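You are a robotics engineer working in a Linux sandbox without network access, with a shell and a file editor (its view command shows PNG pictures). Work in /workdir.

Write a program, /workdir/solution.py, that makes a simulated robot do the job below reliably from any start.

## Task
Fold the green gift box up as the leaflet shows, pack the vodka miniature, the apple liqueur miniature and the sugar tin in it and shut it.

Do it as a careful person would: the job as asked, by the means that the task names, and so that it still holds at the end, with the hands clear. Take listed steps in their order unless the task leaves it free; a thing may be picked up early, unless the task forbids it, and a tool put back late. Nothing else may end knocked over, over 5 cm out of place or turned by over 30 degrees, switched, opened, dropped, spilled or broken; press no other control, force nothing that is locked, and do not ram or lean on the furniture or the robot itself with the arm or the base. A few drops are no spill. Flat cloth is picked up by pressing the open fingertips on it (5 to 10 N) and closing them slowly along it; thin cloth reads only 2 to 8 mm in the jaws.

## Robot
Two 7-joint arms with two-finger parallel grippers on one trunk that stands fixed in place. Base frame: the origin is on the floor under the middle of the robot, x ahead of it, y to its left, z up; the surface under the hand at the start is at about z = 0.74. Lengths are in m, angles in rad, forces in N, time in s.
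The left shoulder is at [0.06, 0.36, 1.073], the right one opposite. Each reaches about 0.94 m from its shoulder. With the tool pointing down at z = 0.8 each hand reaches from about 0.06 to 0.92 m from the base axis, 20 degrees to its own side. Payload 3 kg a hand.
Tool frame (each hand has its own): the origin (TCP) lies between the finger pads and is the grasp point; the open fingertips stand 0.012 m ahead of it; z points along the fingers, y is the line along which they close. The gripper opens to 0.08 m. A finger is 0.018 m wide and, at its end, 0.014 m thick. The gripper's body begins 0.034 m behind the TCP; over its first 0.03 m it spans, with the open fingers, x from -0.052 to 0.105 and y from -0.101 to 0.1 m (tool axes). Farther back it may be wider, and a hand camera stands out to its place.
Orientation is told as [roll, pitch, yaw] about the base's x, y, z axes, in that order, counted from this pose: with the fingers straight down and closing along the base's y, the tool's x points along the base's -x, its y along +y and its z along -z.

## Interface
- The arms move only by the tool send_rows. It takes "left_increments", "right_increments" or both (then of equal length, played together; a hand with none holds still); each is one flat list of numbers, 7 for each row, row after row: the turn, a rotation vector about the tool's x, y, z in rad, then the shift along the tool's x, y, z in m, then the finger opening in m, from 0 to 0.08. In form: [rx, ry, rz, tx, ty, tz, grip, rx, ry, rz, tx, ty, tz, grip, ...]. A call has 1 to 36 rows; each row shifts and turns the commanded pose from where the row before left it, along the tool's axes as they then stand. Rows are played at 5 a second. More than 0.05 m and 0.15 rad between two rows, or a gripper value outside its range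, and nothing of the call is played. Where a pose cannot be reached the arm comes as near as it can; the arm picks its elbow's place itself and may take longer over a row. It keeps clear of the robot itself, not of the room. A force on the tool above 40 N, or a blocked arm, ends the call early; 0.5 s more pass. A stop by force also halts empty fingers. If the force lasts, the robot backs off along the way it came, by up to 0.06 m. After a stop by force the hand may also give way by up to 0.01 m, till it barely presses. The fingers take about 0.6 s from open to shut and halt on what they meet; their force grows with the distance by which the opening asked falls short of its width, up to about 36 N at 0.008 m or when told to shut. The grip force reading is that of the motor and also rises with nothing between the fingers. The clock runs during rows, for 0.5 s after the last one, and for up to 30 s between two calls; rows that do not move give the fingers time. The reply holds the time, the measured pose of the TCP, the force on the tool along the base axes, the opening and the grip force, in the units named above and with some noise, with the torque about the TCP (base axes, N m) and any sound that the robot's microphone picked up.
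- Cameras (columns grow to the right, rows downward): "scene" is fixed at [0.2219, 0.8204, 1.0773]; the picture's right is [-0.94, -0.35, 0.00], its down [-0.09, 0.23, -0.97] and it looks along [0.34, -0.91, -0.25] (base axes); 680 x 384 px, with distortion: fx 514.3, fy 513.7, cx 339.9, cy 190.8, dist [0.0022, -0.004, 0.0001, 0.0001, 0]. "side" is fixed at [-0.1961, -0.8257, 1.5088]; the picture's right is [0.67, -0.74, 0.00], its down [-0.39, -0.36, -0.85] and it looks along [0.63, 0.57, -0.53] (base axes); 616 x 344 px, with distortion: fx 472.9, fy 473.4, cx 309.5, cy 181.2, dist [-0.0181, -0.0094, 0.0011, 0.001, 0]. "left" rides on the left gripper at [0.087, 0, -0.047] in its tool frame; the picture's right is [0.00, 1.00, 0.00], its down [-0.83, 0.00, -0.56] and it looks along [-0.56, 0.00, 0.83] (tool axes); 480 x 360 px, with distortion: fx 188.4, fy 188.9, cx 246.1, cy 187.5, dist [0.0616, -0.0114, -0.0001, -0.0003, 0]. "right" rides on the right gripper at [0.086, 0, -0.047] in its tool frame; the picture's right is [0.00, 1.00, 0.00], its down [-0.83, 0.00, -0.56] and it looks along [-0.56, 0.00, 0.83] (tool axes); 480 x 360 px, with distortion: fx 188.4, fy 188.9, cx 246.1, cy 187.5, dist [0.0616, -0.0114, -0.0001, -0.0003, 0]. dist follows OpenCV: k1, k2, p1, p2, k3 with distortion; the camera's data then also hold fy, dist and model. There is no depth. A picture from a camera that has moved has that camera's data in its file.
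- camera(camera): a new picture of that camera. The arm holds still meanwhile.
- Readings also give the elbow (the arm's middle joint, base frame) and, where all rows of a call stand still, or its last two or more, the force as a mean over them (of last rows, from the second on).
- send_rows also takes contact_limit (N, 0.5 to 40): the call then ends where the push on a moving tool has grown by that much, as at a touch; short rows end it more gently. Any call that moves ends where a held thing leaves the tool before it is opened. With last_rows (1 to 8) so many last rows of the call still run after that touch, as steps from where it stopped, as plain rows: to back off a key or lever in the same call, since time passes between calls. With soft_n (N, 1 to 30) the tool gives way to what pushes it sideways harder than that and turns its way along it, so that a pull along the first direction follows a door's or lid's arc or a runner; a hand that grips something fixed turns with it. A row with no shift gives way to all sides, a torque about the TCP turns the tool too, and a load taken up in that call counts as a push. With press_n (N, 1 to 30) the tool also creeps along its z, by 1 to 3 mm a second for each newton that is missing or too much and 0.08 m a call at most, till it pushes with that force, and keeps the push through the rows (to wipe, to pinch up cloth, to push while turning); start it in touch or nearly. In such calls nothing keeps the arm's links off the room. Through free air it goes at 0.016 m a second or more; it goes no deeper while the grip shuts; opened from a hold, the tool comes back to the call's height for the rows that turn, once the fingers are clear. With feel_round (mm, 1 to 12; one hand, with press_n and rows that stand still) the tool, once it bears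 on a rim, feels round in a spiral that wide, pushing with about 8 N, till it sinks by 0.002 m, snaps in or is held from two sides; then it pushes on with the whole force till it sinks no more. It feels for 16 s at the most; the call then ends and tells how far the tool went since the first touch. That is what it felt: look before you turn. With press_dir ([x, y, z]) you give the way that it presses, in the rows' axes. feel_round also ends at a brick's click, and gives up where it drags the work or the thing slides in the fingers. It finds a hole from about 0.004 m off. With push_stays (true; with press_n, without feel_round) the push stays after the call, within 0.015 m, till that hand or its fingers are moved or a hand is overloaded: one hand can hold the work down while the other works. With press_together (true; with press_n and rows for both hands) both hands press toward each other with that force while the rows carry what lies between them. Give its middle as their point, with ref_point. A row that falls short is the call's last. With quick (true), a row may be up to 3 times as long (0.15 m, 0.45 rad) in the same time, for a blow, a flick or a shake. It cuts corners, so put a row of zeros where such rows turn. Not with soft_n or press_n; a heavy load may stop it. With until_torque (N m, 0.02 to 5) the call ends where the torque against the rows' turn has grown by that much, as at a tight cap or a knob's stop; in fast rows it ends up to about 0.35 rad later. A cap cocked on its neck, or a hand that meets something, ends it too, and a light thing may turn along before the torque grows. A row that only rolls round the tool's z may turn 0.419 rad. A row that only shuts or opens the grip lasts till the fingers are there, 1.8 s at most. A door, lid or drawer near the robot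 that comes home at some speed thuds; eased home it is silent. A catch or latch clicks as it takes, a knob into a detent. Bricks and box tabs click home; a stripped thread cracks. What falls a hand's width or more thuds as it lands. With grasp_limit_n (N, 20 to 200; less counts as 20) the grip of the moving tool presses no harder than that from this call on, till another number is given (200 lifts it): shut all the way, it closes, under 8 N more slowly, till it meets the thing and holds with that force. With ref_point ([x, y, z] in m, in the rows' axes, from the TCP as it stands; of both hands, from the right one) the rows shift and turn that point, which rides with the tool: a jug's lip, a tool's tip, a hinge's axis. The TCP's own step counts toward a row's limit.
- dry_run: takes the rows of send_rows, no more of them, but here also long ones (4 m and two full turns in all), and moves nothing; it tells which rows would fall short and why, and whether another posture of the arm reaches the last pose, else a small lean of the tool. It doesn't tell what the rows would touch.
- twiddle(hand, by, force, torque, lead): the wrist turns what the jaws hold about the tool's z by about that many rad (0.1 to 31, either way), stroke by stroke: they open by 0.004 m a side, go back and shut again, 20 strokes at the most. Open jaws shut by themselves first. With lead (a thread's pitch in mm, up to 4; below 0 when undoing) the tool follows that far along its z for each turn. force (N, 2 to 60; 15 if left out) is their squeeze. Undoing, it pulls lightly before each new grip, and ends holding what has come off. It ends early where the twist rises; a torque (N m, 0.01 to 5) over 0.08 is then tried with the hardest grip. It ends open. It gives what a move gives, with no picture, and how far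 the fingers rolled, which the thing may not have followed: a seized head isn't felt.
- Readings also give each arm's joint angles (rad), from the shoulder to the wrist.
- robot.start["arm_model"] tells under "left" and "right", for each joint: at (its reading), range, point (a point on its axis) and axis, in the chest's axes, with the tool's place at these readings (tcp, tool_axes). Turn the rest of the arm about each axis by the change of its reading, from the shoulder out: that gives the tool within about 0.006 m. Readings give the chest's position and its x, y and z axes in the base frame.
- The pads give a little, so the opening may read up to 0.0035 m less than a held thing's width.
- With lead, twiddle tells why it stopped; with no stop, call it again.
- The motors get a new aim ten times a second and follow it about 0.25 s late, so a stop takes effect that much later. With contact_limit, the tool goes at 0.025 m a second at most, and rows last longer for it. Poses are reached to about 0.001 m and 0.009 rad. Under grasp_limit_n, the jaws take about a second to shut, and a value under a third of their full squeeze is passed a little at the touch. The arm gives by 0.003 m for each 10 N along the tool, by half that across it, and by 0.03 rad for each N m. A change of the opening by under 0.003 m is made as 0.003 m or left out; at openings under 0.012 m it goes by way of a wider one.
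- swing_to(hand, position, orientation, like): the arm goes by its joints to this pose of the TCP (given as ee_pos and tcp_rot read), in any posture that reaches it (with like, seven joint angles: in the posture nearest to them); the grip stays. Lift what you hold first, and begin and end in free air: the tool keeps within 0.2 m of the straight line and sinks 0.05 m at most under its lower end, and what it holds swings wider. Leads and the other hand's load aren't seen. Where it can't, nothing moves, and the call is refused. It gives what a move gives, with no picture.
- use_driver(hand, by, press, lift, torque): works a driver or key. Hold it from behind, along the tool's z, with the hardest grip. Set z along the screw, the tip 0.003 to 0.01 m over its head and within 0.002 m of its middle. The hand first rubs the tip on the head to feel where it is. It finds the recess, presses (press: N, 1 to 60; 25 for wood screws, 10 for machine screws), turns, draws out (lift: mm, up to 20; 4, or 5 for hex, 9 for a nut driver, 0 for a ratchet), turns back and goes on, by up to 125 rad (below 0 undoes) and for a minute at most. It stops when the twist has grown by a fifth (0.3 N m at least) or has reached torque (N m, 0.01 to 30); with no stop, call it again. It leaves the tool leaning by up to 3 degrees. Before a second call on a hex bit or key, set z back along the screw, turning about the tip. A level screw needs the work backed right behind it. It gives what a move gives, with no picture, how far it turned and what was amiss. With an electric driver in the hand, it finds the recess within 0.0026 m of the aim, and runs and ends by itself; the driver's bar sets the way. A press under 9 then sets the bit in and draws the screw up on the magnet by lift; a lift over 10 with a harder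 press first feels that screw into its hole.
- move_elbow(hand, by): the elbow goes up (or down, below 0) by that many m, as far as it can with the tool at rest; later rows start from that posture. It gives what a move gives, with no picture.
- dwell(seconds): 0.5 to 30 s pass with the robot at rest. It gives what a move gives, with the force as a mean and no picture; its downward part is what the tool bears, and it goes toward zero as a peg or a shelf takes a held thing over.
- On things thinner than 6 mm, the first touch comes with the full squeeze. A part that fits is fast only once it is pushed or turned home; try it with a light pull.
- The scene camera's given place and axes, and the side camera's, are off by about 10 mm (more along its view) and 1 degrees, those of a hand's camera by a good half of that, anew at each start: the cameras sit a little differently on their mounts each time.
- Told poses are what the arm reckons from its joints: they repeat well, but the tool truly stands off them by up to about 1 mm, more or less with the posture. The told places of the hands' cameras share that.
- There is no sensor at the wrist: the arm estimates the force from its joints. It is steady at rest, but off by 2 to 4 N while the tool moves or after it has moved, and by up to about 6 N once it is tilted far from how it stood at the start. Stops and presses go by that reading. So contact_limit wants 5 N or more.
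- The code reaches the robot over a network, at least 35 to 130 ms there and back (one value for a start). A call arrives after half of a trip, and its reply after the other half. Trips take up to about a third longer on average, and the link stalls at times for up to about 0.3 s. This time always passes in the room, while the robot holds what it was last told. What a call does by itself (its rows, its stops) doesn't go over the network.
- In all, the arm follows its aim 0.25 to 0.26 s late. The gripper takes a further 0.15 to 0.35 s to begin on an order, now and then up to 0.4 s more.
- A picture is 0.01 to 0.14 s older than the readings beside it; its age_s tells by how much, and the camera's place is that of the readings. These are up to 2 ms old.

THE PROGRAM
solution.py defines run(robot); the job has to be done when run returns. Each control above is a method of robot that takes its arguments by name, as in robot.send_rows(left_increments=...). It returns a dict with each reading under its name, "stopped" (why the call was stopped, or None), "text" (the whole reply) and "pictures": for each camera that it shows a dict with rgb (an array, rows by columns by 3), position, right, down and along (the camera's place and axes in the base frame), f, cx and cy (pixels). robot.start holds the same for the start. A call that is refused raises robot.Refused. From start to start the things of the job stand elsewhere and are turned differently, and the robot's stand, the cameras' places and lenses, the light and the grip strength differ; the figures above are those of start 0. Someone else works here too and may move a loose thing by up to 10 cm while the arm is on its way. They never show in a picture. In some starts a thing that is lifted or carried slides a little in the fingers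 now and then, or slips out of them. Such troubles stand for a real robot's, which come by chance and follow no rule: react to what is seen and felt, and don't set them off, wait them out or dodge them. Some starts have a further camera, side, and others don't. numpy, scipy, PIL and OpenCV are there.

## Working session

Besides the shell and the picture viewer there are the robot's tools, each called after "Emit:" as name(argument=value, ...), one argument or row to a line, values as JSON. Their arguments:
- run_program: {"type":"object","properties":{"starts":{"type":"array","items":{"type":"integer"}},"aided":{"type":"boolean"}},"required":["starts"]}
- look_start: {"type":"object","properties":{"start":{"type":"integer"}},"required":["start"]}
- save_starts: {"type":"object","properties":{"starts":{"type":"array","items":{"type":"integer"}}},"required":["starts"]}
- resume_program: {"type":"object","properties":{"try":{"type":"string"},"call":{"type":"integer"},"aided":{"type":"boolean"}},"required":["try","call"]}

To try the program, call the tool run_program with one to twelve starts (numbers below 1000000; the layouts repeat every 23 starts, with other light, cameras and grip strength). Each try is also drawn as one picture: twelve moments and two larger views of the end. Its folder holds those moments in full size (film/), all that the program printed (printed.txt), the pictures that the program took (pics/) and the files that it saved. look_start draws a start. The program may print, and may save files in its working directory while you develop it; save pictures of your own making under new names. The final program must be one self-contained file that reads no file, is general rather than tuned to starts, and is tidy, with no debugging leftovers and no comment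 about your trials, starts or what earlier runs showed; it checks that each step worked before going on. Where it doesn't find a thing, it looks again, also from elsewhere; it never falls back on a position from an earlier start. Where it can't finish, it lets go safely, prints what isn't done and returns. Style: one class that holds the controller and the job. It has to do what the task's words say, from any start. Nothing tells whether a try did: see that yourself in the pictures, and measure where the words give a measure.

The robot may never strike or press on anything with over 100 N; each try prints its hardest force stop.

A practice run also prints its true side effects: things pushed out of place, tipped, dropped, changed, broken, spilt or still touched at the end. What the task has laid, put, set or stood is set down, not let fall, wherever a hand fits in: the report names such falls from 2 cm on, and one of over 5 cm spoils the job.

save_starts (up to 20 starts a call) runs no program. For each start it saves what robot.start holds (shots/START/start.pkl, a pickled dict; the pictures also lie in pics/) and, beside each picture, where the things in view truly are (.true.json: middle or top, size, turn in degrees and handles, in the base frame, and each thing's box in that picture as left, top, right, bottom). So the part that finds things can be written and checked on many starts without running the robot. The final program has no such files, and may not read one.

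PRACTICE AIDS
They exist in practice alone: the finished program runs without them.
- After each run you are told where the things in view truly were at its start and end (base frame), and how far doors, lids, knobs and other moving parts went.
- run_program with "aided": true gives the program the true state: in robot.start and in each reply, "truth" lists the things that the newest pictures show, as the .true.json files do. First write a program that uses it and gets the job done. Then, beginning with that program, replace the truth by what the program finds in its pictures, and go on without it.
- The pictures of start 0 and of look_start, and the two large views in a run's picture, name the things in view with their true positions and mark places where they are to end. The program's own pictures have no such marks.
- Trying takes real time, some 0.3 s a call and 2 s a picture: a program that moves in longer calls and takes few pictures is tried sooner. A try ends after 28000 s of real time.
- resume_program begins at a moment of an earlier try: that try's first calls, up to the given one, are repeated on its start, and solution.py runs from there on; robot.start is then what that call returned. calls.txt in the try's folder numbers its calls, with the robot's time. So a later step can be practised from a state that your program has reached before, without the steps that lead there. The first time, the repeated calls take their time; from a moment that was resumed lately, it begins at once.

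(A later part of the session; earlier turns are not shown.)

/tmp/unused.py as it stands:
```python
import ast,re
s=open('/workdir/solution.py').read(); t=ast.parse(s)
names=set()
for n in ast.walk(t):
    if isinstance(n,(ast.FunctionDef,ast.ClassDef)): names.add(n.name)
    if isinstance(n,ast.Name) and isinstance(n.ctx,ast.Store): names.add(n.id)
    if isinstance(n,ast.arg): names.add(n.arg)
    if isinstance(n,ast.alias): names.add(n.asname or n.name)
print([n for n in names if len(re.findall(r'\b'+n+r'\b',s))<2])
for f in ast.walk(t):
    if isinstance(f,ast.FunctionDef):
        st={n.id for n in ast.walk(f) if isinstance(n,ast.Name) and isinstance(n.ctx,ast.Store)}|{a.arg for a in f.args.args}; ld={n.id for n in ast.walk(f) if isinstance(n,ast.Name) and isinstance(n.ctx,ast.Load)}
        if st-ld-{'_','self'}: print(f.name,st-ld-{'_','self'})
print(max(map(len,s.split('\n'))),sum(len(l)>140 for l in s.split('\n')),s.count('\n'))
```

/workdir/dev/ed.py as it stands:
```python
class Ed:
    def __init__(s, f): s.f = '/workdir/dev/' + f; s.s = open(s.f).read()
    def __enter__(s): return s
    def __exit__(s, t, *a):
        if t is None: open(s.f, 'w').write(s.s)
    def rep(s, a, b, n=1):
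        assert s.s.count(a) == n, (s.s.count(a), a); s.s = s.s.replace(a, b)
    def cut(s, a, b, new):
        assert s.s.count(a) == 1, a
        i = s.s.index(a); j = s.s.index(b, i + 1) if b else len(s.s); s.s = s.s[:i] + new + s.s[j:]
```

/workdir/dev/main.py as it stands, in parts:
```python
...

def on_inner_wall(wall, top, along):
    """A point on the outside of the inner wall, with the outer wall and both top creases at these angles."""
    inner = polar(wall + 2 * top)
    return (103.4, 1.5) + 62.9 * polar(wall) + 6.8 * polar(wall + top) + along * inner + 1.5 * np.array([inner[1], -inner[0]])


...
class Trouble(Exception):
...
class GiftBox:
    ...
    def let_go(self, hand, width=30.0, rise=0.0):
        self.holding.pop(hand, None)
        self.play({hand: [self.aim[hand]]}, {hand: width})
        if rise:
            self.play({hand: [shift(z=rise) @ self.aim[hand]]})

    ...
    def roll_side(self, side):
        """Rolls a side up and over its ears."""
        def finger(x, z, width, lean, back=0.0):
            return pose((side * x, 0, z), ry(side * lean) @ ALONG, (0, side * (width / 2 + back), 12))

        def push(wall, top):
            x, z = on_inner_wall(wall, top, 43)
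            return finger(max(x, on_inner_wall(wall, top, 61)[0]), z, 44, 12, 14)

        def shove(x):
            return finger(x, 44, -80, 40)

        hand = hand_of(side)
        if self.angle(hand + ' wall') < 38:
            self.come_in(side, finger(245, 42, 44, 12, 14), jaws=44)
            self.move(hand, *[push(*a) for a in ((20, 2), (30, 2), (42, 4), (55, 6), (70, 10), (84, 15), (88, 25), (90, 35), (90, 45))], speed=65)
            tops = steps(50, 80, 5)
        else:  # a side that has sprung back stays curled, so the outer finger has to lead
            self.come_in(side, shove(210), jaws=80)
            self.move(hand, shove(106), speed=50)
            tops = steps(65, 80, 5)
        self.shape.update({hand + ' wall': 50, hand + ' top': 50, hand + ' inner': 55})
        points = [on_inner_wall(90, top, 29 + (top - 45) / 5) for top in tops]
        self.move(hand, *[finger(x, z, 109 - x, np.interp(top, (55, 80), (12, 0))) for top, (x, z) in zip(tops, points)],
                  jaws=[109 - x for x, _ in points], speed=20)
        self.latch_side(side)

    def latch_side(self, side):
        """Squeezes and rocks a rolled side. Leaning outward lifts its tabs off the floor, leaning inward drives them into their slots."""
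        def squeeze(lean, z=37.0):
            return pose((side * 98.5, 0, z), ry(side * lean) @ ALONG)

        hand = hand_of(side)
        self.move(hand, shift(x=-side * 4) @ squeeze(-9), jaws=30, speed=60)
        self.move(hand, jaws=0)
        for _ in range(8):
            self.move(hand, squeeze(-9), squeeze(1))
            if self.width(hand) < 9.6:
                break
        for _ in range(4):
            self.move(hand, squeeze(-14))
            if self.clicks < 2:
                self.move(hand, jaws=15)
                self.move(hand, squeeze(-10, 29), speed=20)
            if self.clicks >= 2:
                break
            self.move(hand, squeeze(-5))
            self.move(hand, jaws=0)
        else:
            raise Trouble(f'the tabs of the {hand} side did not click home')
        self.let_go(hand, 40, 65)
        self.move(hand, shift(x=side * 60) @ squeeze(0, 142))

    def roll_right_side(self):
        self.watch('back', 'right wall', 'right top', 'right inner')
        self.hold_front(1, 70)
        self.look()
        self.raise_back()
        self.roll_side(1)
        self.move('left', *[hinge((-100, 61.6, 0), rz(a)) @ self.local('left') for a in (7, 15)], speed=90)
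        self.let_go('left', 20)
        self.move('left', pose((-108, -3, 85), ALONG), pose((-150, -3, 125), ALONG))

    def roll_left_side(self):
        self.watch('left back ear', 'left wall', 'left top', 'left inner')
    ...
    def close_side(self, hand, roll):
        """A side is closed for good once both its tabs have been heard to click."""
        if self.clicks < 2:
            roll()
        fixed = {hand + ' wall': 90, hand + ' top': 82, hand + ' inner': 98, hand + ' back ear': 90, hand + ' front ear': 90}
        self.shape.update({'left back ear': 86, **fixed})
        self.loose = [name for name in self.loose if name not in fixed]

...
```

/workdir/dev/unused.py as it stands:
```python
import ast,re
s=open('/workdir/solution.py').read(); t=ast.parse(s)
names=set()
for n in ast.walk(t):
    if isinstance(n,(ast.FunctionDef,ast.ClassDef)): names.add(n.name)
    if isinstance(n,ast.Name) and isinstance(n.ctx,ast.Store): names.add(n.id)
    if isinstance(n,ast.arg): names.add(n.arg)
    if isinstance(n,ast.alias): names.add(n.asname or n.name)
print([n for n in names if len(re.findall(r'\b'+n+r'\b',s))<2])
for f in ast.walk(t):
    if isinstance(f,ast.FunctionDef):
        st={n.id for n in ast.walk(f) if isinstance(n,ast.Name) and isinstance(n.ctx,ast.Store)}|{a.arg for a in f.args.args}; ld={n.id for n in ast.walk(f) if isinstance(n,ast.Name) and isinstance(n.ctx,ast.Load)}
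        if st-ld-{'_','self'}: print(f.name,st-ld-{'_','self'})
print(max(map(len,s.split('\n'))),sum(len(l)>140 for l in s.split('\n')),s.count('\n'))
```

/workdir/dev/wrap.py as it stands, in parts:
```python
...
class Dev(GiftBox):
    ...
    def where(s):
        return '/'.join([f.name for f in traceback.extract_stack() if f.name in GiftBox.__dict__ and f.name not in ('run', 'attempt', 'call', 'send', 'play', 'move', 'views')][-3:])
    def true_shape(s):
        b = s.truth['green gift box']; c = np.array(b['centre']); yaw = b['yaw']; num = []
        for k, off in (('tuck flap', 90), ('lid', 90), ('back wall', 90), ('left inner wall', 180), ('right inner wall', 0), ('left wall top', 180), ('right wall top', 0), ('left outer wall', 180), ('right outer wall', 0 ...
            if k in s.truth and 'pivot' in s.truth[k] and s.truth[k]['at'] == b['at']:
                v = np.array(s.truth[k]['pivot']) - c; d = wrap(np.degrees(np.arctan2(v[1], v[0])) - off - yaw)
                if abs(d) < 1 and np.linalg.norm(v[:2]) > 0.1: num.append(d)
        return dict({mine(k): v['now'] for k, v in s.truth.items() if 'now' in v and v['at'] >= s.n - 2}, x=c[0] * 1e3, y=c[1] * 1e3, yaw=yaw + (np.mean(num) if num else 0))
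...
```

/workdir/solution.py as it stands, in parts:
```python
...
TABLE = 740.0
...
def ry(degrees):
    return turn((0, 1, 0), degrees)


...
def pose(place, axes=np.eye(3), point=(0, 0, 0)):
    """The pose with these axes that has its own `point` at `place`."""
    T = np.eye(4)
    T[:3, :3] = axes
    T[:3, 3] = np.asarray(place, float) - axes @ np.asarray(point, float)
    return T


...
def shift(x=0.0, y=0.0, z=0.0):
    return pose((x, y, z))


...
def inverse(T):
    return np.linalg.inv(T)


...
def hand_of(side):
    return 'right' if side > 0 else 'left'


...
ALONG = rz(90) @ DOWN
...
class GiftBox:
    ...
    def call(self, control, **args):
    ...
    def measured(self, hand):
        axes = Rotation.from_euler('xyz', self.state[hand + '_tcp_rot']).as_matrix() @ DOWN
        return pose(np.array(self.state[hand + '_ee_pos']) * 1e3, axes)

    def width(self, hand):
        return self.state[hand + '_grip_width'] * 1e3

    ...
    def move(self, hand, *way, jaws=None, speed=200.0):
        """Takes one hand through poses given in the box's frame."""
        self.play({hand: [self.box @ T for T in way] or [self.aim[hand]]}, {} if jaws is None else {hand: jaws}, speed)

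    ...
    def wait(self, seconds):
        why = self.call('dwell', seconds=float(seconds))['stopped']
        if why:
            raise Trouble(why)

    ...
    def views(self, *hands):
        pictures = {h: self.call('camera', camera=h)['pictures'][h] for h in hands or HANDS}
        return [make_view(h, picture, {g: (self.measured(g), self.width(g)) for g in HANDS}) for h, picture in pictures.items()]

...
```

```bash
cd /workdir; cat at.sh; cat st.sh; cat exp.sh; ls -t dev/z*.py | head -3; cat $(ls -t dev/z*.py | head -1); cat dev/wrap.py; ls runs/075_start108; grep -n "click\|== \|after" runs/075_start108/log.txt | cut -c1-220 | head -40
```

```text
#!/bin/bash
# usage: ./at.sh RUN CALL file.py : experiment build with the controller's state as it was at that call
cd /workdir; ./st.sh
python3 - $1 $2 >> solution.py <<'PY'
import sys, glob, pickle, base64
run, n = sys.argv[1], int(sys.argv[2])
st = max((s for s in (pickle.load(open(f, 'rb')) for f in glob.glob(f'runs/{run}/after_*.pkl')) if s['n'] <= n), key=lambda s: s['n'])
f = open(f'runs/{run}/views.pkl', 'rb')
while True:
    v = pickle.load(f)
    if v['n'] > n: break
st.update(shape=v['shape'], loose=v['loose'], n=n); st.pop('_done')
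print('STATE =', repr(base64.b64encode(pickle.dumps(st)).decode()))
print('''
def run(robot):
    c = Dev(robot); c.__dict__.update(pickle.loads(base64.b64decode(STATE))); c.fails = 0
    c.aim = {h: c.measured(h) for h in HANDS}; c.jaws = {h: 0.0 if c.width(h) < 4 else round(c.width(h)) for h in HANDS}
    c.holding = {h: 'card' for h in HANDS if 1.5 < c.width(h) < 4}
    experiment(c)
''')
PY
cat $3 >> solution.py
#!/bin/bash
# usage: [UNTIL=n] [TRUST=1] [FAILS=n] ./st.sh [run step_done]   (practice build);  ./st.sh final  (clean build)
cd /workdir
if [ "$1" = final ]; then cat dev/vis.py dev/main.py > solution.py; exit; fi
python3 - "$@" <<'PY'
import sys, glob, base64, pickle, os
res = 'None'
if len(sys.argv) > 2:
    f = glob.glob(f'runs/{sys.argv[1]}/**/after_{sys.argv[2]}.pkl', recursive=True)[0]
    raw = open(f, 'rb').read(); res = repr(base64.b64encode(raw).decode()); print('resume', f.split('/')[1], 'call', pickle.loads(raw)['n'])
src = open('dev/vis.py').read() + open('dev/main.py').read().split('\n\ndef run(robot):')[0]
g = os.environ.get
open('solution.py', 'w').write(src + open('dev/wrap.py').read() + f"\nRESUME = {res}\nUNTIL = {g('UNTIL')}\nTRUST = {g('TRUST', 0)}\nFAILS = {g('FAILS', 99)}\n")
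PY
#!/bin/bash
# usage: ./exp.sh RUN STEP file.py : practice build whose run() is replaced by the experiment in file.py (gets c = Dev with state loaded)
./st.sh $1 $2
cat >> solution.py <<'PY'
def run(robot):
    c = Dev(robot); st = pickle.loads(base64.b64decode(RESUME)); st.pop('_done'); c.__dict__.update(st); c.fails = 0
    c.aim = {h: c.measured(h) for h in HANDS}; c.jaws = {h: 0.0 if c.width(h) < 4 else round(c.width(h)) for h in HANDS}
    experiment(c)
PY
cat $3 >> solution.py
dev/z3.py
dev/z2.py
dev/z1.py
def experiment(c):
    def show(what):
        c.call('camera', camera='scene'); c.views('left')
        print(what, {k: (np.round(moved(inverse(c.box), np.array(v['centre']) * 1e3)).astype(int).tolist(), v.get('now')) for k, v in c.truth.items() if v['at'] >= c.n - 1 and k in ('left back ear', 'back wall', 'lid', 'front wall', 'left inner wall', 'right back ear')})
    show('lifted')
    c.move('left', corner(-1, 169.5, 88, 22), corner(-1, 149, 88, 22), speed=120); show('under')
    c.move('right', shift(z=-80) @ c.local('right'), speed=80); show('down')


# ---- practice wrapper (never part of the final file)
import pickle, base64, time, traceback
np.set_printoptions(precision=1, suppress=True, linewidth=200)
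SHORT = {'front': 'F', 'back': 'B', 'tuck': 'tuck', 'lid': 'lid'}
for _s in HANDS: SHORT.update({f'{_s} {a}': _s[0] + b for a, b in (('front ear', 'fe'), ('back ear', 'be'), ('wall', 'o'), ('top', 't'), ('inner', 'i'), ('wing', 'w'))})
def mine(k):
    for a, b in (('front wall', 'front'), ('back wall', 'back'), ('tuck flap', 'tuck'), ('outer wall', 'wall'), ('wall top', 'top'), ('inner wall', 'inner'), ('lid wing', 'wing')): k = k.replace(a, b)
    return k
def log(*a):
    with open('log.txt', 'a') as f: print(*a, file=f)
class Dev(GiftBox):
    def __init__(s, robot):
        s.n = 0; s.truth = {}; s.tag = ''; s.fails = 0
        super().__init__(robot); s.take(robot.start)
    def take(s, rep):
        t = rep.get('truth')
        if t:
            if isinstance(t, dict): t = t.get('things', t)
            for x in t: s.truth[x['name'].replace('green gift box ', '')] = dict(x, at=s.n)
    def call(s, control, **a):
        s.n += 1; r = super().call(control, **a)
        if control == 'camera':
            s.take(r)
            with open('views.pkl', 'ab') as f: pickle.dump(dict(n=s.n, camera=a['camera'], state={k: v for k, v in s.state.items() if k not in ('pictures', 'text', 'truth', 'arm_model')}, truth=dict(s.truth), tag=s.tag, shape=dict(s.shape), loose=list(s.loose), changed=getattr(s, 'changed', None), by=s.where()), f)
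        else:
            B = s.box if 'x' in s.shape else np.eye(4)
            log(f'#{s.n} {s.where()}', *[f"{h[0]} {(inverse(B) @ s.measured(h))[:3, 3].round().astype(int)} w={s.width(h):.1f} F={np.round(B[:3, :3].T @ s.state[h + '_ft_force']).astype(int)}" for h in HANDS], r.get('stopped') or '', *re.findall('heard.*', r.get('text', '')), *[l + str(np.round([s.state[h + '_joint angles'] for h in HANDS], 2).tolist()) for l in r.get('text', '').split('\n') if 'short' in l or 'reach' in l])
        return r
    def play(s, *a, **k):
        super().play(*a, **k)
        if s.truth and s.where().endswith('tuck_in') and s.aim['right'][2, 3] < TABLE + 120:
            s.call('camera', camera='scene'); t = s.true_shape(); log(f'#{s.n} TUCK', (inverse(s.box) @ on_table(t['x'], t['y'], t['yaw']))[:2, 3], {k: t[k] for k in ('lid', 'tuck', 'front') if k in t})
    def where(s):
        return '/'.join([f.name for f in traceback.extract_stack() if f.name in GiftBox.__dict__ and f.name not in ('run', 'attempt', 'call', 'send', 'play', 'move', 'views')][-3:])
    def true_shape(s):
        b = s.truth['green gift box']; c = np.array(b['centre']); yaw = b['yaw']; num = []
        for k, off in (('tuck flap', 90), ('lid', 90), ('back wall', 90), ('left inner wall', 180), ('right inner wall', 0), ('left wall top', 180), ('right wall top', 0), ('left outer wall', 180), ('right outer wall', 0), ('front wall', -90)):
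            if k in s.truth and 'pivot' in s.truth[k] and s.truth[k]['at'] == b['at']:
                v = np.array(s.truth[k]['pivot']) - c; d = wrap(np.degrees(np.arctan2(v[1], v[0])) - off - yaw)
                if abs(d) < 1 and np.linalg.norm(v[:2]) > 0.1: num.append(d)
        return dict({mine(k): v['now'] for k, v in s.truth.items() if 'now' in v and v['at'] >= s.n - 2}, x=c[0] * 1e3, y=c[1] * 1e3, yaw=yaw + (np.mean(num) if num else 0))
    def look(s, *changed, views=None):
        s.changed = changed; views = views or s.views(); s.changed = None; keep = {}
        real = globals()['track']
        def spy(*a): keep['r'] = real(*a); return keep['r']
        globals()['track'] = spy; t0 = time.process_time()
        try: return super().look(*changed, views=views)
        except Trouble:
            if not TRUST: raise
            return 0
        finally:
            globals()['track'] = real; r = keep['r']; e = r.shape
            if s.truth:
                t = s.true_shape()
                log(f"#{s.n} LOOK {s.where()} {r.share:.2f} {time.process_time() - t0:.1f}s d={np.array([wrap(e[k] - t[k]) for k in PLACE])}", *[f"{SHORT[k]}={t[k]:.1f}{e.get(k, 0) - t[k]:+.1f}" for k in SHORT if k in t and (k in changed or abs(e.get(k, 0) - t[k]) > 2.5)])
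                if TRUST: s.shape.update(t)
            else: log(f"#{s.n} LOOK {s.where()} {r.share:.2f} {np.array([e[k] for k in PLACE])}", *[f"{SHORT[k]}={e.get(k, 0):.1f}" for k in s.loose])
    def spot(s, name, views, z=0.0):
        ok = super().spot(name, views, z); t = s.truth.get(name)
        log(f'#{s.n} SPOT {name[:5]}', ok and (s.gifts[name][:2, 3], round(yaw_of(s.gifts[name]))), t and (np.array(t['centre']) * 1e3, t['yaw'], t['tilt'])); return ok
    def in_hand(s, hand, held):
        r = super().in_hand(hand, held); t = s.truth.get(s.holding[hand])
        log(f'#{s.n} HELD', held[:3, 3], r[:3, 3], np.degrees(twist(held, r)), t and (moved(inverse(s.measured(hand)), np.array(t['centre']) * 1e3), t['tilt'])); return r
    def back_off(s):
        print(f'  (call {s.n})'); s.fails += 1
        if s.fails > FAILS: s.call('camera', camera='scene'); s.views(); raise StopIteration
        super().back_off()
def run(robot):
    c = Dev(robot); first = 0
    if RESUME:
        st = pickle.loads(base64.b64decode(RESUME)); first = st.pop('_done') + 1; c.__dict__.update(st); c.fails = 0
    try:
        for i, (what, step) in list(enumerate(c.agenda()))[first:]:
            c.tag = what; log('==', i, what)
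            if not c.attempt(what, step): print('GAVE UP', what); break
            pickle.dump(dict({k: v for k, v in c.__dict__.items() if k not in ('robot', 'state')}, _done=i), open(f'after_{i}.pkl', 'wb'))
            if i == UNTIL: break
    except StopIteration: pass
    print(f'ended at step {i}, call {c.n}, t={c.state["clock"]}')
after_0.pkl
after_1.pkl
after_10.pkl
after_11.pkl
after_12.pkl
after_2.pkl
after_3.pkl
after_4.pkl
after_5.pkl
after_6.pkl
after_7.pkl
after_8.pkl
after_9.pkl
calls.txt
film
film.png
log.txt
pics
printed.txt
solution.py
views.pkl
1:== 0 find the things
14:== 1 lay the blank out
20:== 2 raise the front wall
45:== 3 fold the right ears in
80:== 4 fold the left ears in
125:== 5 raise the back and close the right side
164:#189 roll_right_side/roll_side/latch_side l [-118   25   38] w=3.0 F=[-2  2  1] r [98  0 37] w=12.6 F=[2 0 4]  heard: click, click
171:== 6 close the left side
200:#228 roll_left_side/roll_side/latch_side l [-98   0  38] w=12.6 F=[-1  0  3] r [ 70 -62  51] w=3.0 F=[1 0 0]  heard: click, click
206:== 7 pack the vodka miniature
232:== 8 pack the apple liqueur miniature
256:== 9 pack the sugar tin
280:== 10 bend the right wing
306:== 11 bend the left wing
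334:== 12 shut the lid
```

```bash
cd /workdir; sed -n 192,206p runs/075_start108/log.txt | cut -c1-200; cat > dev/z4.py <<'EOF'
def experiment(c):
    def show(what):
        c.call('camera', camera='scene'); c.views()
        t = c.true_shape()
        print(what, {k: t.get(k) for k in ('left wall', 'left top', 'left inner', 'right top', 'right inner')}, np.round(c.state['left_ft_force'], 1), round(c.width('left'), 1), (inverse(c.box) @ c.measured('left'))[:3, 3])
    def squeeze(lean, z=37.0):
        return pose((-98.5, 0, z), ry(-lean) @ ALONG)
    c.jaws['left'] = 0.0
    show('clicked')
    c.move('left', jaws=15); show('opened')
    c.move('left', squeeze(-10, 29), speed=20); show('palm -10')
    c.wait(4); show('waited')
    c.move('left', squeeze(-10, 38), speed=40); show('off')
    c.move('left', squeeze(0, 38), squeeze(0, 29), speed=20); show('palm 0')
    c.wait(4); show('waited')
    c.move('left', squeeze(0, 38), speed=40); show('off')
    c.move('left', squeeze(0, 26), speed=20); show('palm 0 deeper')
    c.wait(4); show('waited')
    c.move('left', squeeze(0, 38), speed=40); show('off')
    c.wait(20); show('later')
EOF
./at.sh 075_start108 228 dev/z4.py; tail -3 solution.py
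```

```text
#220 roll_left_side/roll_side/come_in l [-290   -7  170] w=0.0 F=[2 1 0] r [ 70 -62  51] w=3.0 F=[0 0 1] 
#221 roll_side/come_in/swing l [-290    0  170] w=0.0 F=[2 1 0] r [ 70 -62  51] w=3.0 F=[0 0 1] 
#222 roll_left_side/roll_side/come_in l [-283    0   46] w=43.5 F=[1 0 2] r [ 70 -62  51] w=3.0 F=[0 0 2] 
#223 close_side/roll_left_side/roll_side l [-93   0  76] w=43.5 F=[-1  1  3] r [ 70 -62  51] w=3.0 F=[1 0 2] 
#224 close_side/roll_left_side/roll_side l [-96   0  45] w=26.1 F=[2 0 1] r [ 69 -62  51] w=3.0 F=[-2  0  2] 
#225 roll_left_side/roll_side/latch_side l [-94   0  38] w=30.9 F=[ 3 -1  4] r [ 70 -62  51] w=3.0 F=[-3  0  0] 
#226 roll_left_side/roll_side/latch_side l [-96   1  39] w=16.8 F=[-2  0  6] r [ 71 -62  51] w=3.0 F=[ 0  0 -1] 
#227 roll_left_side/roll_side/latch_side l [-99   1  39] w=9.3 F=[0 1 6] r [ 70 -62  51] w=3.0 F=[1 0 1] 
#228 roll_left_side/roll_side/latch_side l [-98   0  38] w=12.6 F=[-1  0  3] r [ 70 -62  51] w=3.0 F=[1 0 0]  heard: click, click
#229 roll_side/latch_side/let_go l [-99   0  37] w=39.9 F=[ 0 -1  1] r [ 70 -61  51] w=3.0 F=[0 1 0] 
#230 roll_side/latch_side/let_go l [-98   0 101] w=39.9 F=[ 1 -1  0] r [ 70 -61  51] w=3.0 F=[0 1 1] 
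#231 roll_left_side/roll_side/latch_side l [-158    0  142] w=39.9 F=[2 0 1] r [ 70 -61  51] w=3.0 F=[0 0 4] 
#232 roll_left_side/leave_front/let_go l [-158    0  142] w=39.9 F=[2 0 1] r [ 70 -61  51] w=30.0 F=[-1  1  1] 
#233 close_side/roll_left_side/leave_front l [-158    0  142] w=39.9 F=[2 1 2] r [225 -10 169] w=79.8 F=[ 0 -1  1] 
== 7 pack the vodka miniature
    c.wait(4); show('waited')
    c.move('left', squeeze(0, 38), speed=40); show('off')
    c.wait(20); show('later')<stdin>:3: DeprecationWarning: Pickle, copy, and deepcopy support will be removed from itertools in Python 3.14.
<stdin>:9: DeprecationWarning: Pickle, copy, and deepcopy support will be removed from itertools in Python 3.14.
```

Emit:
resume_program(
  try="075_start108",
  call=228,
  aided=true,
)

```text
start 108: the program ran to its end; ended at 534 s after 47 calls; force stops 0; side effects: gift box front is still touched; picture: runs/079_start108/film.png
truly, at the start (base frame, m): green gift box middle [0.479, 0.112, 0.741], turned -75.0 degrees; vodka miniature middle [0.741, -0.074, 0.75], turned -29.0 degrees; green gift box inside top [0.482, 0.113, 0.743], turned -75.0 degrees; apple liqueur miniature middle [0.506, -0.212, 0.75], turned -107.0 degrees; sugar tin middle [0.622, 0.403, 0.749], turned 28.0 degrees; green gift box right inner wall middle [0.531, -0.085, 0.741], turned to 0.0 degrees (shut 90.0, open 0.0); green gift box left wall top middle [0.435, 0.276, 0.741], turned to 0.0 degrees (shut 90.0, open 0.0); green gift box left inner wall middle [0.426, 0.309, 0.741], turned to 0.0 degrees (shut 90.0, open 0.0); green gift box left outer wall middle [0.444, 0.243, 0.741], turned to 0.0 degrees (shut 90.0, open 0.0); green gift box right wall top middle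 [0.522, -0.052, 0.741], turned to 0.0 degrees (shut 90.0, open 0.0); green gift box left front ear middle [0.357, 0.212, 0.741], turned to -0.0 degrees (shut 90.0, open 0.0); green gift box left back ear middle [0.535, 0.259, 0.741], turned to 0.0 degrees (shut 90.0, open 0.0); green gift box right outer wall middle [0.513, -0.018, 0.741], turned to 0.0 degrees (shut 90.0, open 0.0); green gift box right front ear middle [0.422, -0.035, 0.741], turned to -0.0 degrees (shut 90.0, open 0.0); green gift box right back ear middle [0.6, 0.012, 0.741], turned to 0.0 degrees (shut 90.0, open 0.0); green gift box left lid wing middle [0.628, 0.271, 0.741], turned to 0.0 degrees (shut 90.0, open 0.0)
truly, at the end (base frame, m): green gift box middle [0.472, 0.098, 0.742], turned -89.0 degrees; vodka miniature middle [0.741, -0.074, 0.75], turned -29.0 degrees; green gift box inside top [0.476, 0.098, 0.743], turned -89.0 degrees; apple liqueur miniature middle [0.506, -0.212, 0.75], turned -107.0 degrees; sugar tin middle [0.622, 0.403, 0.749], turned 28.0 degrees; green gift box left inner wall middle [0.47, 0.194, 0.773], turned to 88.5 degrees (shut 90.0, open 0.0); green gift box left outer wall middle [0.47, 0.201, 0.773], turned to 89.6 degrees (shut 90.0, open 0.0); green gift box left wall top middle [0.47, 0.198, 0.804], turned to 90.8 degrees (shut 90.0, open 0.0); green gift box left front ear middle [0.436, 0.197, 0.772], turned to 89.5 degrees (shut 90.0, open 0.0); green gift box left back ear middle [0.504, 0.199, 0.772], turned to 89.5 degrees (shut 90.0, open 0.0); green gift box right front ear middle [0.441, -0.003, 0.772], turned to 89.6 degrees (shut 90.0, open 0.0); green gift box right inner wall middle [0.475, 0.002, 0.775], turned to 98.3 degrees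 (shut 90.0, open 0.0); green gift box right wall top middle [0.475, -0.002, 0.805], turned to 80.9 degrees (shut 90.0, open 0.0); green gift box front wall middle [0.411, 0.096, 0.773], turned to 90.0 degrees (shut 90.0, open 0.0); green gift box right outer wall middle [0.475, -0.006, 0.773], turned to 89.6 degrees (shut 90.0, open 0.0); green gift box right back ear middle [0.509, -0.001, 0.772], turned to 89.5 degrees (shut 90.0, open 0.0)
truly, parts that move: green gift box right inner wall turns from 90 (shut) to 0 (open) degrees: 0 at the start, -1.1 to 112.2 on the way, 98.3 at the end; green gift box left wall top turns from 90 (shut) to 0 (open) degrees: 0 at the start, -1.6 to 99.1 on the way, 90.8 at the end; green gift box left inner wall turns from 90 (shut) to 0 (open) degrees: 0 at the start, -1 to 111.5 on the way, 88.5 at the end; green gift box left outer wall turns from 90 (shut) to 0 (open) degrees: 0 at the start, -7.2 to 90.4 on the way, 89.6 at the end; green gift box right wall top turns from 90 (shut) to 0 (open) degrees: 0 at the start, -1.7 to 99.2 on the way, 80.9 at the end; green gift box left front ear turns from 90 (shut) to 0 (open) degrees: -0 at the start, -27.8 to 145.2 on the way, 89.5 at the end; green gift box left back ear turns from 90 (shut) to 0 (open) degrees: 0 at the start, 0 to 145.9 on the way, 89.5 at the end; green gift box right outer wall turns from 90 (shut) to 0 (open) degrees: 0 at the start, -7.2 to 90.4 on the way, 89.6 at the end
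clicked {'left wall': 90.4, 'left top': 80.7, 'left inner': 99.6, 'right top': 80.9, 'right inner': 98.3} [0.2 1.2 2.8] 12.6 [-98.3   0.5  37.9]
opened {'left wall': 89.6, 'left top': 81.0, 'left inner': 98.5, 'right top': 80.9, 'right inner': 98.3} [-0.5 -0.3 -0.3] 15.0 [-98.2  -0.4  36.8]
palm -10 {'left wall': 89.8, 'left top': 81.5, 'left inner': 97.8, 'right top': 80.9, 'right inner': 98.3} [-2.2 -0.3 11.8] 15.0 [-97.9  -0.1  32.1]
waited {'left wall': 89.6, 'left top': 81.5, 'left inner': 97.7, 'right top': 80.9, 'right inner': 98.3} [-0.6 -1.3 11.7] 15.0 [-98.   -0.1  32.1]
off {'left wall': 89.6, 'left top': 81.5, 'left inner': 97.7, 'right top': 80.9, 'right inner': 98.3} [-0.8 -0.2 -0.2] 15.0 [-98.5  -0.9  36.9]
palm 0 {'left wall': 90.1, 'left top': 81.6, 'left inner': 97.6, 'right top': 80.9, 'right inner': 98.3} [-2.5  0.2 11. ] 14.7 [-98.1  -0.4  32.4]
waited {'left wall': 90.1, 'left top': 81.6, 'left inner': 97.6, 'right top': 80.9, 'right inner': 98.3} [-2.6  0.3 11.2] 14.7 [-98.2  -0.3  32.4]
off {'left wall': 89.6, 'left top': 81.7, 'left inner': 97.6, 'right top': 80.9, 'right inner': 98.3} [-1.2  0.1 -0.6] 14.7 [-98.3  -0.4  37. ]
palm 0 deeper {'left wall': 90.1, 'left top': 91.0, 'left inner': 89.4, 'right top': 80.9, 'right inner': 98.3} [-0.7  0.6 16.8] 14.7 [-98.   -0.1  31.4]
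waited {'left wall': 90.1, 'left top': 91.0, 'left inner': 89.4, 'right top': 80.9, 'right inner': 98.3} [-0.5  0.5 17. ] 14.7 [-98.   -0.1  31.4]
off {'left wall': 89.6, 'left top': 90.8, 'left inner': 88.5, 'right top': 80.9, 'right inner': 98.3} [-0.2 -0.1  0.8] 14.7 [-98.7  -0.7  37.1]
later {'left wall': 89.6, 'left top': 90.8, 'left inner': 88.5, 'right top': 80.9, 'right inner': 98.3} [-0.3 -0.1  0.9] 14.7 [-98.7  -0.7  37. ]
```

```bash
cd /workdir
cd dev; python3 - <<'EOF'
from ed import Ed
with Ed('main.py') as e:
    e.rep('''def on_inner_wall(wall, top, along):''', '''def astride(side, lean, z=37.0):
    """The jaws on both faces of a rolled side."""
    return pose((side * 98.5, 0, z), ry(side * lean) @ ALONG)


def on_inner_wall(wall, top, along):''')
    e.rep('''        def squeeze(lean, z=37.0):
            return pose((side * 98.5, 0, z), ry(side * lean) @ ALONG)

        hand = hand_of(side)
        self.move(hand, shift(x=-side * 4)''', '''        hand, squeeze = hand_of(side), partial(astride, side)
        self.move(hand, shift(x=-side * 4)''')
    e.rep('''            if self.clicks >= 2:
                break
            self.move(hand, squeeze(-5))
            self.move(hand, jaws=0)
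        else:
            raise Trouble(f'the tabs of the {hand} side did not click home')
        self.let_go(hand, 40, 65)
        self.move(hand, shift(x=side * 60) @ squeeze(0, 142))
''', '''            if self.clicks >= 2:
                return
            self.move(hand, squeeze(-5))
            self.move(hand, jaws=0)
        raise Trouble(f'the tabs of the {hand} side did not click in')

    def seat_side(self, side):
        """Presses the palm on a latched side, harder each time, until it is felt to sink home."""
        hand = hand_of(side)
        self.move(hand, jaws=15)
        self.move(hand, astride(side, 0), astride(side, 0, 30), speed=20)
        proud = self.measured(hand)[2, 3]
        for depth in (6, 8, 9.5):
            self.move(hand, astride(side, 0, proud - TABLE - depth), speed=15)
            if self.measured(hand)[2, 3] < proud - 0.7:
                break
        self.move(hand, astride(side, 0))
        self.let_go(hand, 40, 65)
        self.move(hand, shift(x=side * 60) @ astride(side, 0, 142))
''')
    e.rep('''        self.latch_side(side)

''', '''        self.latch_side(side)
        self.seat_side(side)

''')
    e.rep('''        fixed = {hand + ' wall': 90, hand + ' top': 82, hand + ' inner': 98, hand + ' back ear': 90, hand + ' front ear': 90}
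''', '''        fixed = {f'{hand} {crease}': 90 for crease in ('wall', 'top', 'inner', 'back ear', 'front ear')}
''')
with Ed('wrap.py') as e:
    e.rep('''{(inverse(B) @ s.measured(h))[:3, 3].round().astype(int)} w=''', '''{(inverse(B) @ s.measured(h))[:3, 3].round(1 if 'seat' in s.where() else 0)} w=''')
EOF
cd ..; ./st.sh final; python3 dev/unused.py; python3 dev/dry.py 0 11 2>&1 | tail -8; UNTIL=6 ./st.sh; tail -4 solution.py
```

```text
['__init__']
163 16 1466
The box is folded, packed and shut.
0 calls 329 t 669 [518. 112. -93.]    dev2 r [ -79   45 -204] dev4 l [ -73  -68 -203] sugar tin leaning=True fault 0 tilt 0 dev10 l [  7 -28 -10] dev23 l [ 14 -38  -9] dev120 l [  5  18 -27] dev192 l [ 29 -13   0] dev206 r [ 54 -23  29] dev207 l [ 29 -13   0] dev208 l [ 29 -13   0] dev222 r [ 25 -11   2] dev223 l [ 29 -13   0] dev225 l [ 14 -38  -8]
The box is folded, packed and shut.
11 calls 302 t 619 [390. 202. -93.]    dev2 r [ -78   31 -202] dev3 l [ -63  -62 -211] pry_front {'right stand': 125} pry_front {'right stand': 126} overbend_front {'right stand': 121} hold_front {'left shoulder': 293} hover {'left shoulder': 294} overbend_front_ear {'left shoulder': 295} dev93 l [-12  10 -30] dev165 l [ 47 -21   2] dev179 r [ 75 -10   6] dev180 l [ 47 -21   2] dev181 l [ 47 -21   2] dev195 r [43 -2 -6] dev196 l [ 47 -21   2] dev224 r [-26 -13 -33] dev238 r [-22  11   8]
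RESUME = None
UNTIL = 6
TRUST = 0
FAILS = 99
```

Emit:
run_program(
  starts=[201,216,218,219],
  aided=true,
)

```text
start 201: the program ran to its end; ended at 681 s after 308 calls; force stops 2, the hardest at 44 N; side effects: none; picture: runs/080_start201/film.png
truly, at the start (base frame, m): green gift box middle [0.382, 0.106, 0.741], turned -65.0 degrees; vodka miniature middle [0.371, -0.211, 0.75], turned -124.0 degrees; green gift box inside top [0.386, 0.107, 0.743], turned -65.0 degrees; apple liqueur miniature middle [0.575, -0.121, 0.75], turned -34.0 degrees; sugar tin middle [0.7, 0.385, 0.749], turned 151.0 degrees; green gift box left lid wing middle [0.5, 0.289, 0.741], turned to 0.0 degrees (shut 90.0, open 0.0); green gift box tuck flap middle [0.628, 0.222, 0.741], turned to -0.0 degrees (shut 90.0, open 0.0); green gift box lid middle [0.549, 0.185, 0.741], turned to -0.0 degrees (shut 90.0, open 0.0); green gift box left back ear middle [0.41, 0.26, 0.741], turned to 0.0 degrees (shut 90.0, open 0.0); green gift box back wall middle [0.466, 0.146, 0.741], turned to -0.0 degrees (shut 90.0, open 0.0); green gift box right inner wall middle [0.47, -0.079, 0.741], turned to 0.0 degrees (shut 90.0, open 0.0); green gift box right lid wing middle [0.599, 0.081, 0.741], turned to 0.0 degrees (shut 90.0, open 0.0); green gift box right wall top middle [0.455, -0.048, 0.741], turned to 0.0 degrees (shut 90.0, open 0.0); green gift box right back ear middle [0.52, 0.03, 0.741], turned to 0.0 degrees (shut 90.0, open 0.0); green gift box right outer wall middle [0.44, -0.016, 0.741], turned to 0.0 degrees (shut 90.0, open 0.0); green gift box left outer wall middle [0.324, 0.228, 0.741], turned to 0.0 degrees (shut 90.0, open 0.0)
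truly, at the end (base frame, m): green gift box middle [0.431, 0.105, 0.741], turned -87.0 degrees; vodka miniature middle [0.371, -0.211, 0.75], turned -124.0 degrees; green gift box inside top [0.435, 0.105, 0.743], turned -87.0 degrees; apple liqueur miniature middle [0.575, -0.121, 0.75], turned -34.0 degrees; sugar tin middle [0.7, 0.385, 0.749], turned 151.0 degrees; green gift box left lid wing middle [0.487, 0.223, 0.865], turned to 0.7 degrees (shut 90.0, open 0.0); green gift box left wall top middle [0.426, 0.205, 0.805], turned to 88.6 degrees (shut 90.0, open 0.0); green gift box left outer wall middle [0.426, 0.208, 0.773], turned to 89.6 degrees (shut 90.0, open 0.0); green gift box left inner wall middle [0.426, 0.201, 0.774], turned to 90.8 degrees (shut 90.0, open 0.0); green gift box left back ear middle [0.46, 0.206, 0.772], turned to 89.5 degrees (shut 90.0, open 0.0); green gift box left front ear middle [0.392, 0.203, 0.772], turned to 89.5 degrees (shut 90.0, open 0.0); green gift box right lid wing middle [0.499, -0.008, 0.865], turned to 1.0 degrees (shut 90.0, open 0.0); green gift box right wall top middle [0.436, 0.004, 0.805], turned to 88.3 degrees (shut 90.0, open 0.0); green gift box lid middle [0.493, 0.108, 0.864], turned to 0.6 degrees (shut 90.0, open 0.0); green gift box right outer wall middle [0.436, 0.001, 0.773], turned to 89.6 degrees (shut 90.0, open 0.0); green gift box tuck flap middle [0.493, 0.108, 0.952], turned to 0.0 degrees (shut 90.0, open 0.0)
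truly, parts that move: green gift box left lid wing turns from 90 (shut) to 0 (open) degrees: 0 at the start, 0 to 0.7 on the way, 0.7 at the end; green gift box tuck flap turns from 90 (shut) to 0 (open) degrees: -0 at the start, -0 to -0 on the way, 0 at the end; green gift box lid turns from 90 (shut) to 0 (open) degrees: -0 at the start, -0 to 1 on the way, 0.6 at the end; green gift box left back ear turns from 90 (shut) to 0 (open) degrees: 0 at the start, 0 to 146.6 on the way, 89.5 at the end; green gift box back wall turns from 90 (shut) to 0 (open) degrees: -0 at the start, -0.4 to 88.3 on the way, 87.3 at the end; green gift box right inner wall turns from 90 (shut) to 0 (open) degrees: 0 at the start, -1.3 to 116.3 on the way, 91.1 at the end; green gift box right lid wing turns from 90 (shut) to 0 (open) degrees: 0 at the start, 0 to 1.1 on the way, 1 at the end; green gift box right wall top turns from 90 (shut) to 0 (open) degrees: 0 at the start, -1.9 to 99.1 on the way, 88.3 at the end
Could not fold the right ears in: stopped in row 13 (right hand): the force on the tool passed its limit at 43 N (the readings are from after the stop); the commanded pose is now the measured one
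  (call 92)
Could not fold the left ears in: stopped in row 10 (left hand): the force on the tool passed its limit at 44 N (the readings are from after the stop); the commanded pose is now the measured one
  (call 157)
Could not close the left side: the left wall did not come up
  (call 263)
ended at step 6, call 308, t=681.2

start 216: the program ran to its end; ended at 487 s after 223 calls; force stops 0; side effects: none; picture: runs/080_start216/film.png
truly, at the start (base frame, m): green gift box middle [0.415, 0.116, 0.741], turned -86.0 degrees; vodka miniature middle [0.359, -0.191, 0.75], turned 85.0 degrees; green gift box inside top [0.419, 0.116, 0.743], turned -86.0 degrees; apple liqueur miniature middle [0.572, -0.144, 0.75], turned 51.0 degrees; sugar tin middle [0.734, 0.337, 0.749], turned 168.0 degrees; green gift box left back ear middle [0.498, 0.249, 0.741], turned to 0.0 degrees (shut 90.0, open 0.0); green gift box left lid wing middle [0.592, 0.244, 0.741], turned to 0.0 degrees (shut 90.0, open 0.0); green gift box left wall top middle [0.403, 0.285, 0.741], turned to 0.0 degrees (shut 90.0, open 0.0); green gift box left inner wall middle [0.401, 0.319, 0.741], turned to 0.0 degrees (shut 90.0, open 0.0); green gift box left outer wall middle [0.406, 0.25, 0.741], turned to 0.0 degrees (shut 90.0, open 0.0); green gift box back wall middle [0.508, 0.122, 0.741], turned to -0.0 degrees (shut 90.0, open 0.0); gift box leaflet middle [0.858, -0.023, 0.873], turned -96.0 degrees; green gift box lid middle [0.599, 0.129, 0.741], turned to -0.0 degrees (shut 90.0, open 0.0); green gift box left front ear middle [0.315, 0.236, 0.741], turned to -0.0 degrees (shut 90.0, open 0.0); green gift box right lid wing middle [0.609, 0.014, 0.741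], turned to 0.0 degrees (shut 90.0, open 0.0); green gift box right inner wall middle [0.43, -0.088, 0.741], turned to 0.0 degrees (shut 90.0, open 0.0)
truly, at the end (base frame, m): green gift box middle [0.447, 0.11, 0.741], turned -90.0 degrees; vodka miniature middle [0.359, -0.191, 0.75], turned 85.0 degrees; green gift box inside top [0.451, 0.11, 0.743], turned -90.0 degrees; apple liqueur miniature middle [0.572, -0.144, 0.75], turned 51.0 degrees; sugar tin middle [0.734, 0.337, 0.749], turned 168.0 degrees; green gift box left lid wing middle [0.51, 0.225, 0.865], turned to 0.2 degrees (shut 90.0, open 0.0); green gift box left wall top middle [0.447, 0.21, 0.805], turned to 90.4 degrees (shut 90.0, open 0.0); green gift box left outer wall middle [0.447, 0.213, 0.773], turned to 89.6 degrees (shut 90.0, open 0.0); green gift box left inner wall middle [0.447, 0.206, 0.773], turned to 89.0 degrees (shut 90.0, open 0.0); green gift box left front ear middle [0.413, 0.21, 0.772], turned to 89.5 degrees (shut 90.0, open 0.0); green gift box left back ear middle [0.481, 0.21, 0.772], turned to 89.5 degrees (shut 90.0, open 0.0); green gift box right lid wing middle [0.511, -0.005, 0.865], turned to 0.0 degrees (shut 90.0, open 0.0); green gift box right wall top middle [0.448, 0.009, 0.805], turned to 88.4 degrees (shut 90.0, open 0.0); green gift box lid middle [0.51, 0.11, 0.864], turned to -0.1 degrees (shut 90.0, open 0.0); green gift box right outer wall middle [0.448, 0.006, 0.773], turned to 89.6 degrees (shut 90.0, open 0.0); green gift box tuck flap middle [0.512, 0.11, 0.952], turned to 0.0 degrees (shut 90.0, open 0.0)
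truly, parts that move: green gift box left back ear turns from 90 (shut) to 0 (open) degrees: 0 at the start, 0 to 146.7 on the way, 89.5 at the end; green gift box left lid wing turns from 90 (shut) to 0 (open) degrees: 0 at the start, 0 to 0.2 on the way, 0.2 at the end; green gift box left wall top turns from 90 (shut) to 0 (open) degrees: 0 at the start, -1.7 to 98.9 on the way, 90.4 at the end; green gift box left inner wall turns from 90 (shut) to 0 (open) degrees: 0 at the start, -1.1 to 119.1 on the way, 89 at the end; green gift box left outer wall turns from 90 (shut) to 0 (open) degrees: 0 at the start, -7.2 to 90.4 on the way, 89.6 at the end; green gift box back wall turns from 90 (shut) to 0 (open) degrees: -0 at the start, -0.2 to 87.4 on the way, 86.9 at the end; green gift box lid turns from 90 (shut) to 0 (open) degrees: -0 at the start, -0.1 to 0.1 on the way, -0.1 at the end; green gift box left front ear turns from 90 (shut) to 0 (open) degrees: -0 at the start, -28.3 to 145.5 on the way, 89.5 at the end
ended at step 6, call 223, t=486.8

start 218: the program ran to its end; ended at 497 s after 227 calls; force stops 0; side effects: none; picture: runs/080_start218/film.png
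truly, at the start (base frame, m): green gift box middle [0.403, 0.173, 0.741], turned -111.0 degrees; vodka miniature middle [0.317, -0.129, 0.75], turned -10.0 degrees; green gift box inside top [0.406, 0.172, 0.743], turned -111.0 degrees; apple liqueur miniature middle [0.438, -0.104, 0.75], turned -62.0 degrees; sugar tin middle [0.524, 0.457, 0.749], turned 175.0 degrees; green gift box right lid wing middle [0.534, -0.001, 0.741], turned to 0.0 degrees (shut 90.0, open 0.0); green gift box right back ear middle [0.442, 0.021, 0.741], turned to 0.0 degrees (shut 90.0, open 0.0); green gift box left front ear middle [0.363, 0.325, 0.741], turned to -0.0 degrees (shut 90.0, open 0.0); green gift box left outer wall middle [0.451, 0.299, 0.741], turned to 0.0 degrees (shut 90.0, open 0.0); green gift box left wall top middle [0.464, 0.332, 0.741], turned to 0.0 degrees (shut 90.0, open 0.0); green gift box left inner wall middle [0.476, 0.364, 0.741], turned to 0.0 degrees (shut 90.0, open 0.0); green gift box lid middle [0.575, 0.107, 0.741], turned to -0.0 degrees (shut 90.0, open 0.0); green gift box tuck flap middle [0.656, 0.075, 0.741], turned to -0.0 degrees (shut 90.0, open 0.0); green gift box right inner wall middle [0.329, -0.017, 0.741], turned to 0.0 degrees (shut 90.0, open 0.0); green gift box right wall top middle [0.341, 0.015, 0.741], turned to 0.0 degrees (shut 90.0, open 0.0); green gift box front wall middle [0.316, 0.207, 0.741], turned to 0.0 degrees (shut 90.0, open 0.0)
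truly, at the end (base frame, m): green gift box middle [0.405, 0.196, 0.741], turned -93.0 degrees; vodka miniature middle [0.317, -0.129, 0.75], turned -10.0 degrees; green gift box inside top [0.409, 0.196, 0.743], turned -93.0 degrees; apple liqueur miniature middle [0.438, -0.104, 0.75], turned -62.0 degrees; sugar tin middle [0.524, 0.457, 0.749], turned 175.0 degrees; green gift box left lid wing middle [0.473, 0.309, 0.865], turned to 1.3 degrees (shut 90.0, open 0.0); green gift box left wall top middle [0.41, 0.296, 0.805], turned to 86.6 degrees (shut 90.0, open 0.0); green gift box left outer wall middle [0.41, 0.3, 0.773], turned to 89.6 degrees (shut 90.0, open 0.0); green gift box left inner wall middle [0.409, 0.293, 0.774], turned to 92.7 degrees (shut 90.0, open 0.0); green gift box left back ear middle [0.444, 0.295, 0.772], turned to 89.5 degrees (shut 90.0, open 0.0); green gift box left front ear middle [0.376, 0.298, 0.772], turned to 89.5 degrees (shut 90.0, open 0.0); green gift box right lid wing middle [0.462, 0.078, 0.865], turned to 0.1 degrees (shut 90.0, open 0.0); green gift box right wall top middle [0.4, 0.096, 0.805], turned to 87.0 degrees (shut 90.0, open 0.0); green gift box lid middle [0.468, 0.193, 0.864], turned to 0.0 degrees (shut 90.0, open 0.0); green gift box right outer wall middle [0.4, 0.093, 0.773], turned to 89.6 degrees (shut 90.0, open 0.0); green gift box tuck flap middle [0.469, 0.193, 0.952], turned to 0.0 degrees (shut 90.0, open 0.0)
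truly, parts that move: green gift box right lid wing turns from 90 (shut) to 0 (open) degrees: 0 at the start, 0 to 0.1 on the way, 0.1 at the end; green gift box right back ear turns from 90 (shut) to 0 (open) degrees: 0 at the start, 0 to 144.9 on the way, 89.5 at the end; green gift box left front ear turns from 90 (shut) to 0 (open) degrees: -0 at the start, -27.8 to 146.5 on the way, 89.5 at the end; green gift box left outer wall turns from 90 (shut) to 0 (open) degrees: 0 at the start, -7.9 to 90.4 on the way, 89.6 at the end; green gift box left wall top turns from 90 (shut) to 0 (open) degrees: 0 at the start, -1.6 to 99.2 on the way, 86.6 at the end; green gift box left inner wall turns from 90 (shut) to 0 (open) degrees: 0 at the start, -1.1 to 113 on the way, 92.7 at the end; green gift box lid turns from 90 (shut) to 0 (open) degrees: -0 at the start, -0 to 0.1 on the way, 0 at the end; green gift box tuck flap turns from 90 (shut) to 0 (open) degrees: -0 at the start, -0 to -0 on the way, 0 at the end
ended at step 6, call 227, t=497.1

start 219: the program ran to its end; ended at 501 s after 220 calls; force stops 0; side effects: none; picture: runs/080_start219/film.png
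truly, at the start (base frame, m): green gift box middle [0.398, -0.053, 0.741], turned -109.0 degrees; vodka miniature middle [0.39, -0.343, 0.75], turned 102.0 degrees; green gift box inside top [0.401, -0.054, 0.743], turned -109.0 degrees; apple liqueur miniature middle [0.567, -0.289, 0.75], turned -26.0 degrees; sugar tin middle [0.634, 0.282, 0.749], turned -133.0 degrees; green gift box left outer wall middle [0.441, 0.075, 0.741], turned to 0.0 degrees (shut 90.0, open 0.0); green gift box left front ear middle [0.352, 0.097, 0.741], turned to -0.0 degrees (shut 90.0, open 0.0); green gift box left wall top middle [0.453, 0.108, 0.741], turned to 0.0 degrees (shut 90.0, open 0.0); green gift box right lid wing middle [0.536, -0.222, 0.741], turned to 0.0 degrees (shut 90.0, open 0.0); green gift box right back ear middle [0.443, -0.203, 0.741], turned to 0.0 degrees (shut 90.0, open 0.0); green gift box left inner wall middle [0.464, 0.14, 0.741], turned to 0.0 degrees (shut 90.0, open 0.0); green gift box left back ear middle [0.526, 0.038, 0.741], turned to 0.0 degrees (shut 90.0, open 0.0); green gift box front wall middle [0.31, -0.023, 0.741], turned to 0.0 degrees (shut 90.0, open 0.0); green gift box back wall middle [0.486, -0.083, 0.741], turned to -0.0 degrees (shut 90.0, open 0.0); green gift box right inner wall middle [0.332, -0.246, 0.741], turned to 0.0 degrees (shut 90.0, open 0.0); green gift box right wall top middle [0.343, -0.214, 0.741], turned to 0.0 degrees (shut 90.0, open 0.0)
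truly, at the end (base frame, m): green gift box middle [0.461, 0.028, 0.741], turned -90.0 degrees; vodka miniature middle [0.39, -0.343, 0.75], turned 102.0 degrees; green gift box inside top [0.465, 0.028, 0.743], turned -90.0 degrees; apple liqueur miniature middle [0.567, -0.289, 0.75], turned -26.0 degrees; sugar tin middle [0.634, 0.282, 0.749], turned -133.0 degrees; green gift box left lid wing middle [0.523, 0.144, 0.865], turned to 0.2 degrees (shut 90.0, open 0.0); green gift box left wall top middle [0.46, 0.128, 0.805], turned to 88.5 degrees (shut 90.0, open 0.0); green gift box left outer wall middle [0.46, 0.132, 0.773], turned to 89.6 degrees (shut 90.0, open 0.0); green gift box left inner wall middle [0.46, 0.124, 0.774], turned to 90.9 degrees (shut 90.0, open 0.0); green gift box left back ear middle [0.495, 0.128, 0.772], turned to 89.5 degrees (shut 90.0, open 0.0); green gift box left front ear middle [0.426, 0.128, 0.772], turned to 89.5 degrees (shut 90.0, open 0.0); green gift box right lid wing middle [0.524, -0.087, 0.865], turned to 0.1 degrees (shut 90.0, open 0.0); green gift box right wall top middle [0.461, -0.072, 0.805], turned to 86.5 degrees (shut 90.0, open 0.0); green gift box lid middle [0.523, 0.028, 0.864], turned to -0.0 degrees (shut 90.0, open 0.0); green gift box right outer wall middle [0.461, -0.075, 0.773], turned to 89.6 degrees (shut 90.0, open 0.0); green gift box tuck flap middle [0.525, 0.028, 0.952], turned to 0.0 degrees (shut 90.0, open 0.0)
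truly, parts that move: green gift box left outer wall turns from 90 (shut) to 0 (open) degrees: 0 at the start, -7.7 to 90.4 on the way, 89.6 at the end; green gift box left front ear turns from 90 (shut) to 0 (open) degrees: -0 at the start, -30.1 to 148 on the way, 89.5 at the end; green gift box left wall top turns from 90 (shut) to 0 (open) degrees: 0 at the start, -1.8 to 98.9 on the way, 88.5 at the end; green gift box right lid wing turns from 90 (shut) to 0 (open) degrees: 0 at the start, 0 to 0.1 on the way, 0.1 at the end; green gift box right back ear turns from 90 (shut) to 0 (open) degrees: 0 at the start, 0 to 145.6 on the way, 89.5 at the end; green gift box left inner wall turns from 90 (shut) to 0 (open) degrees: 0 at the start, -1.2 to 112.9 on the way, 90.9 at the end; green gift box left back ear turns from 90 (shut) to 0 (open) degrees: 0 at the start, 0 to 148.3 on the way, 89.5 at the end; green gift box front wall turns from 90 (shut) to 0 (open) degrees: 0 at the start, 0 to 148.9 on the way, 90 at the end
ended at step 6, call 220, t=501.0
```

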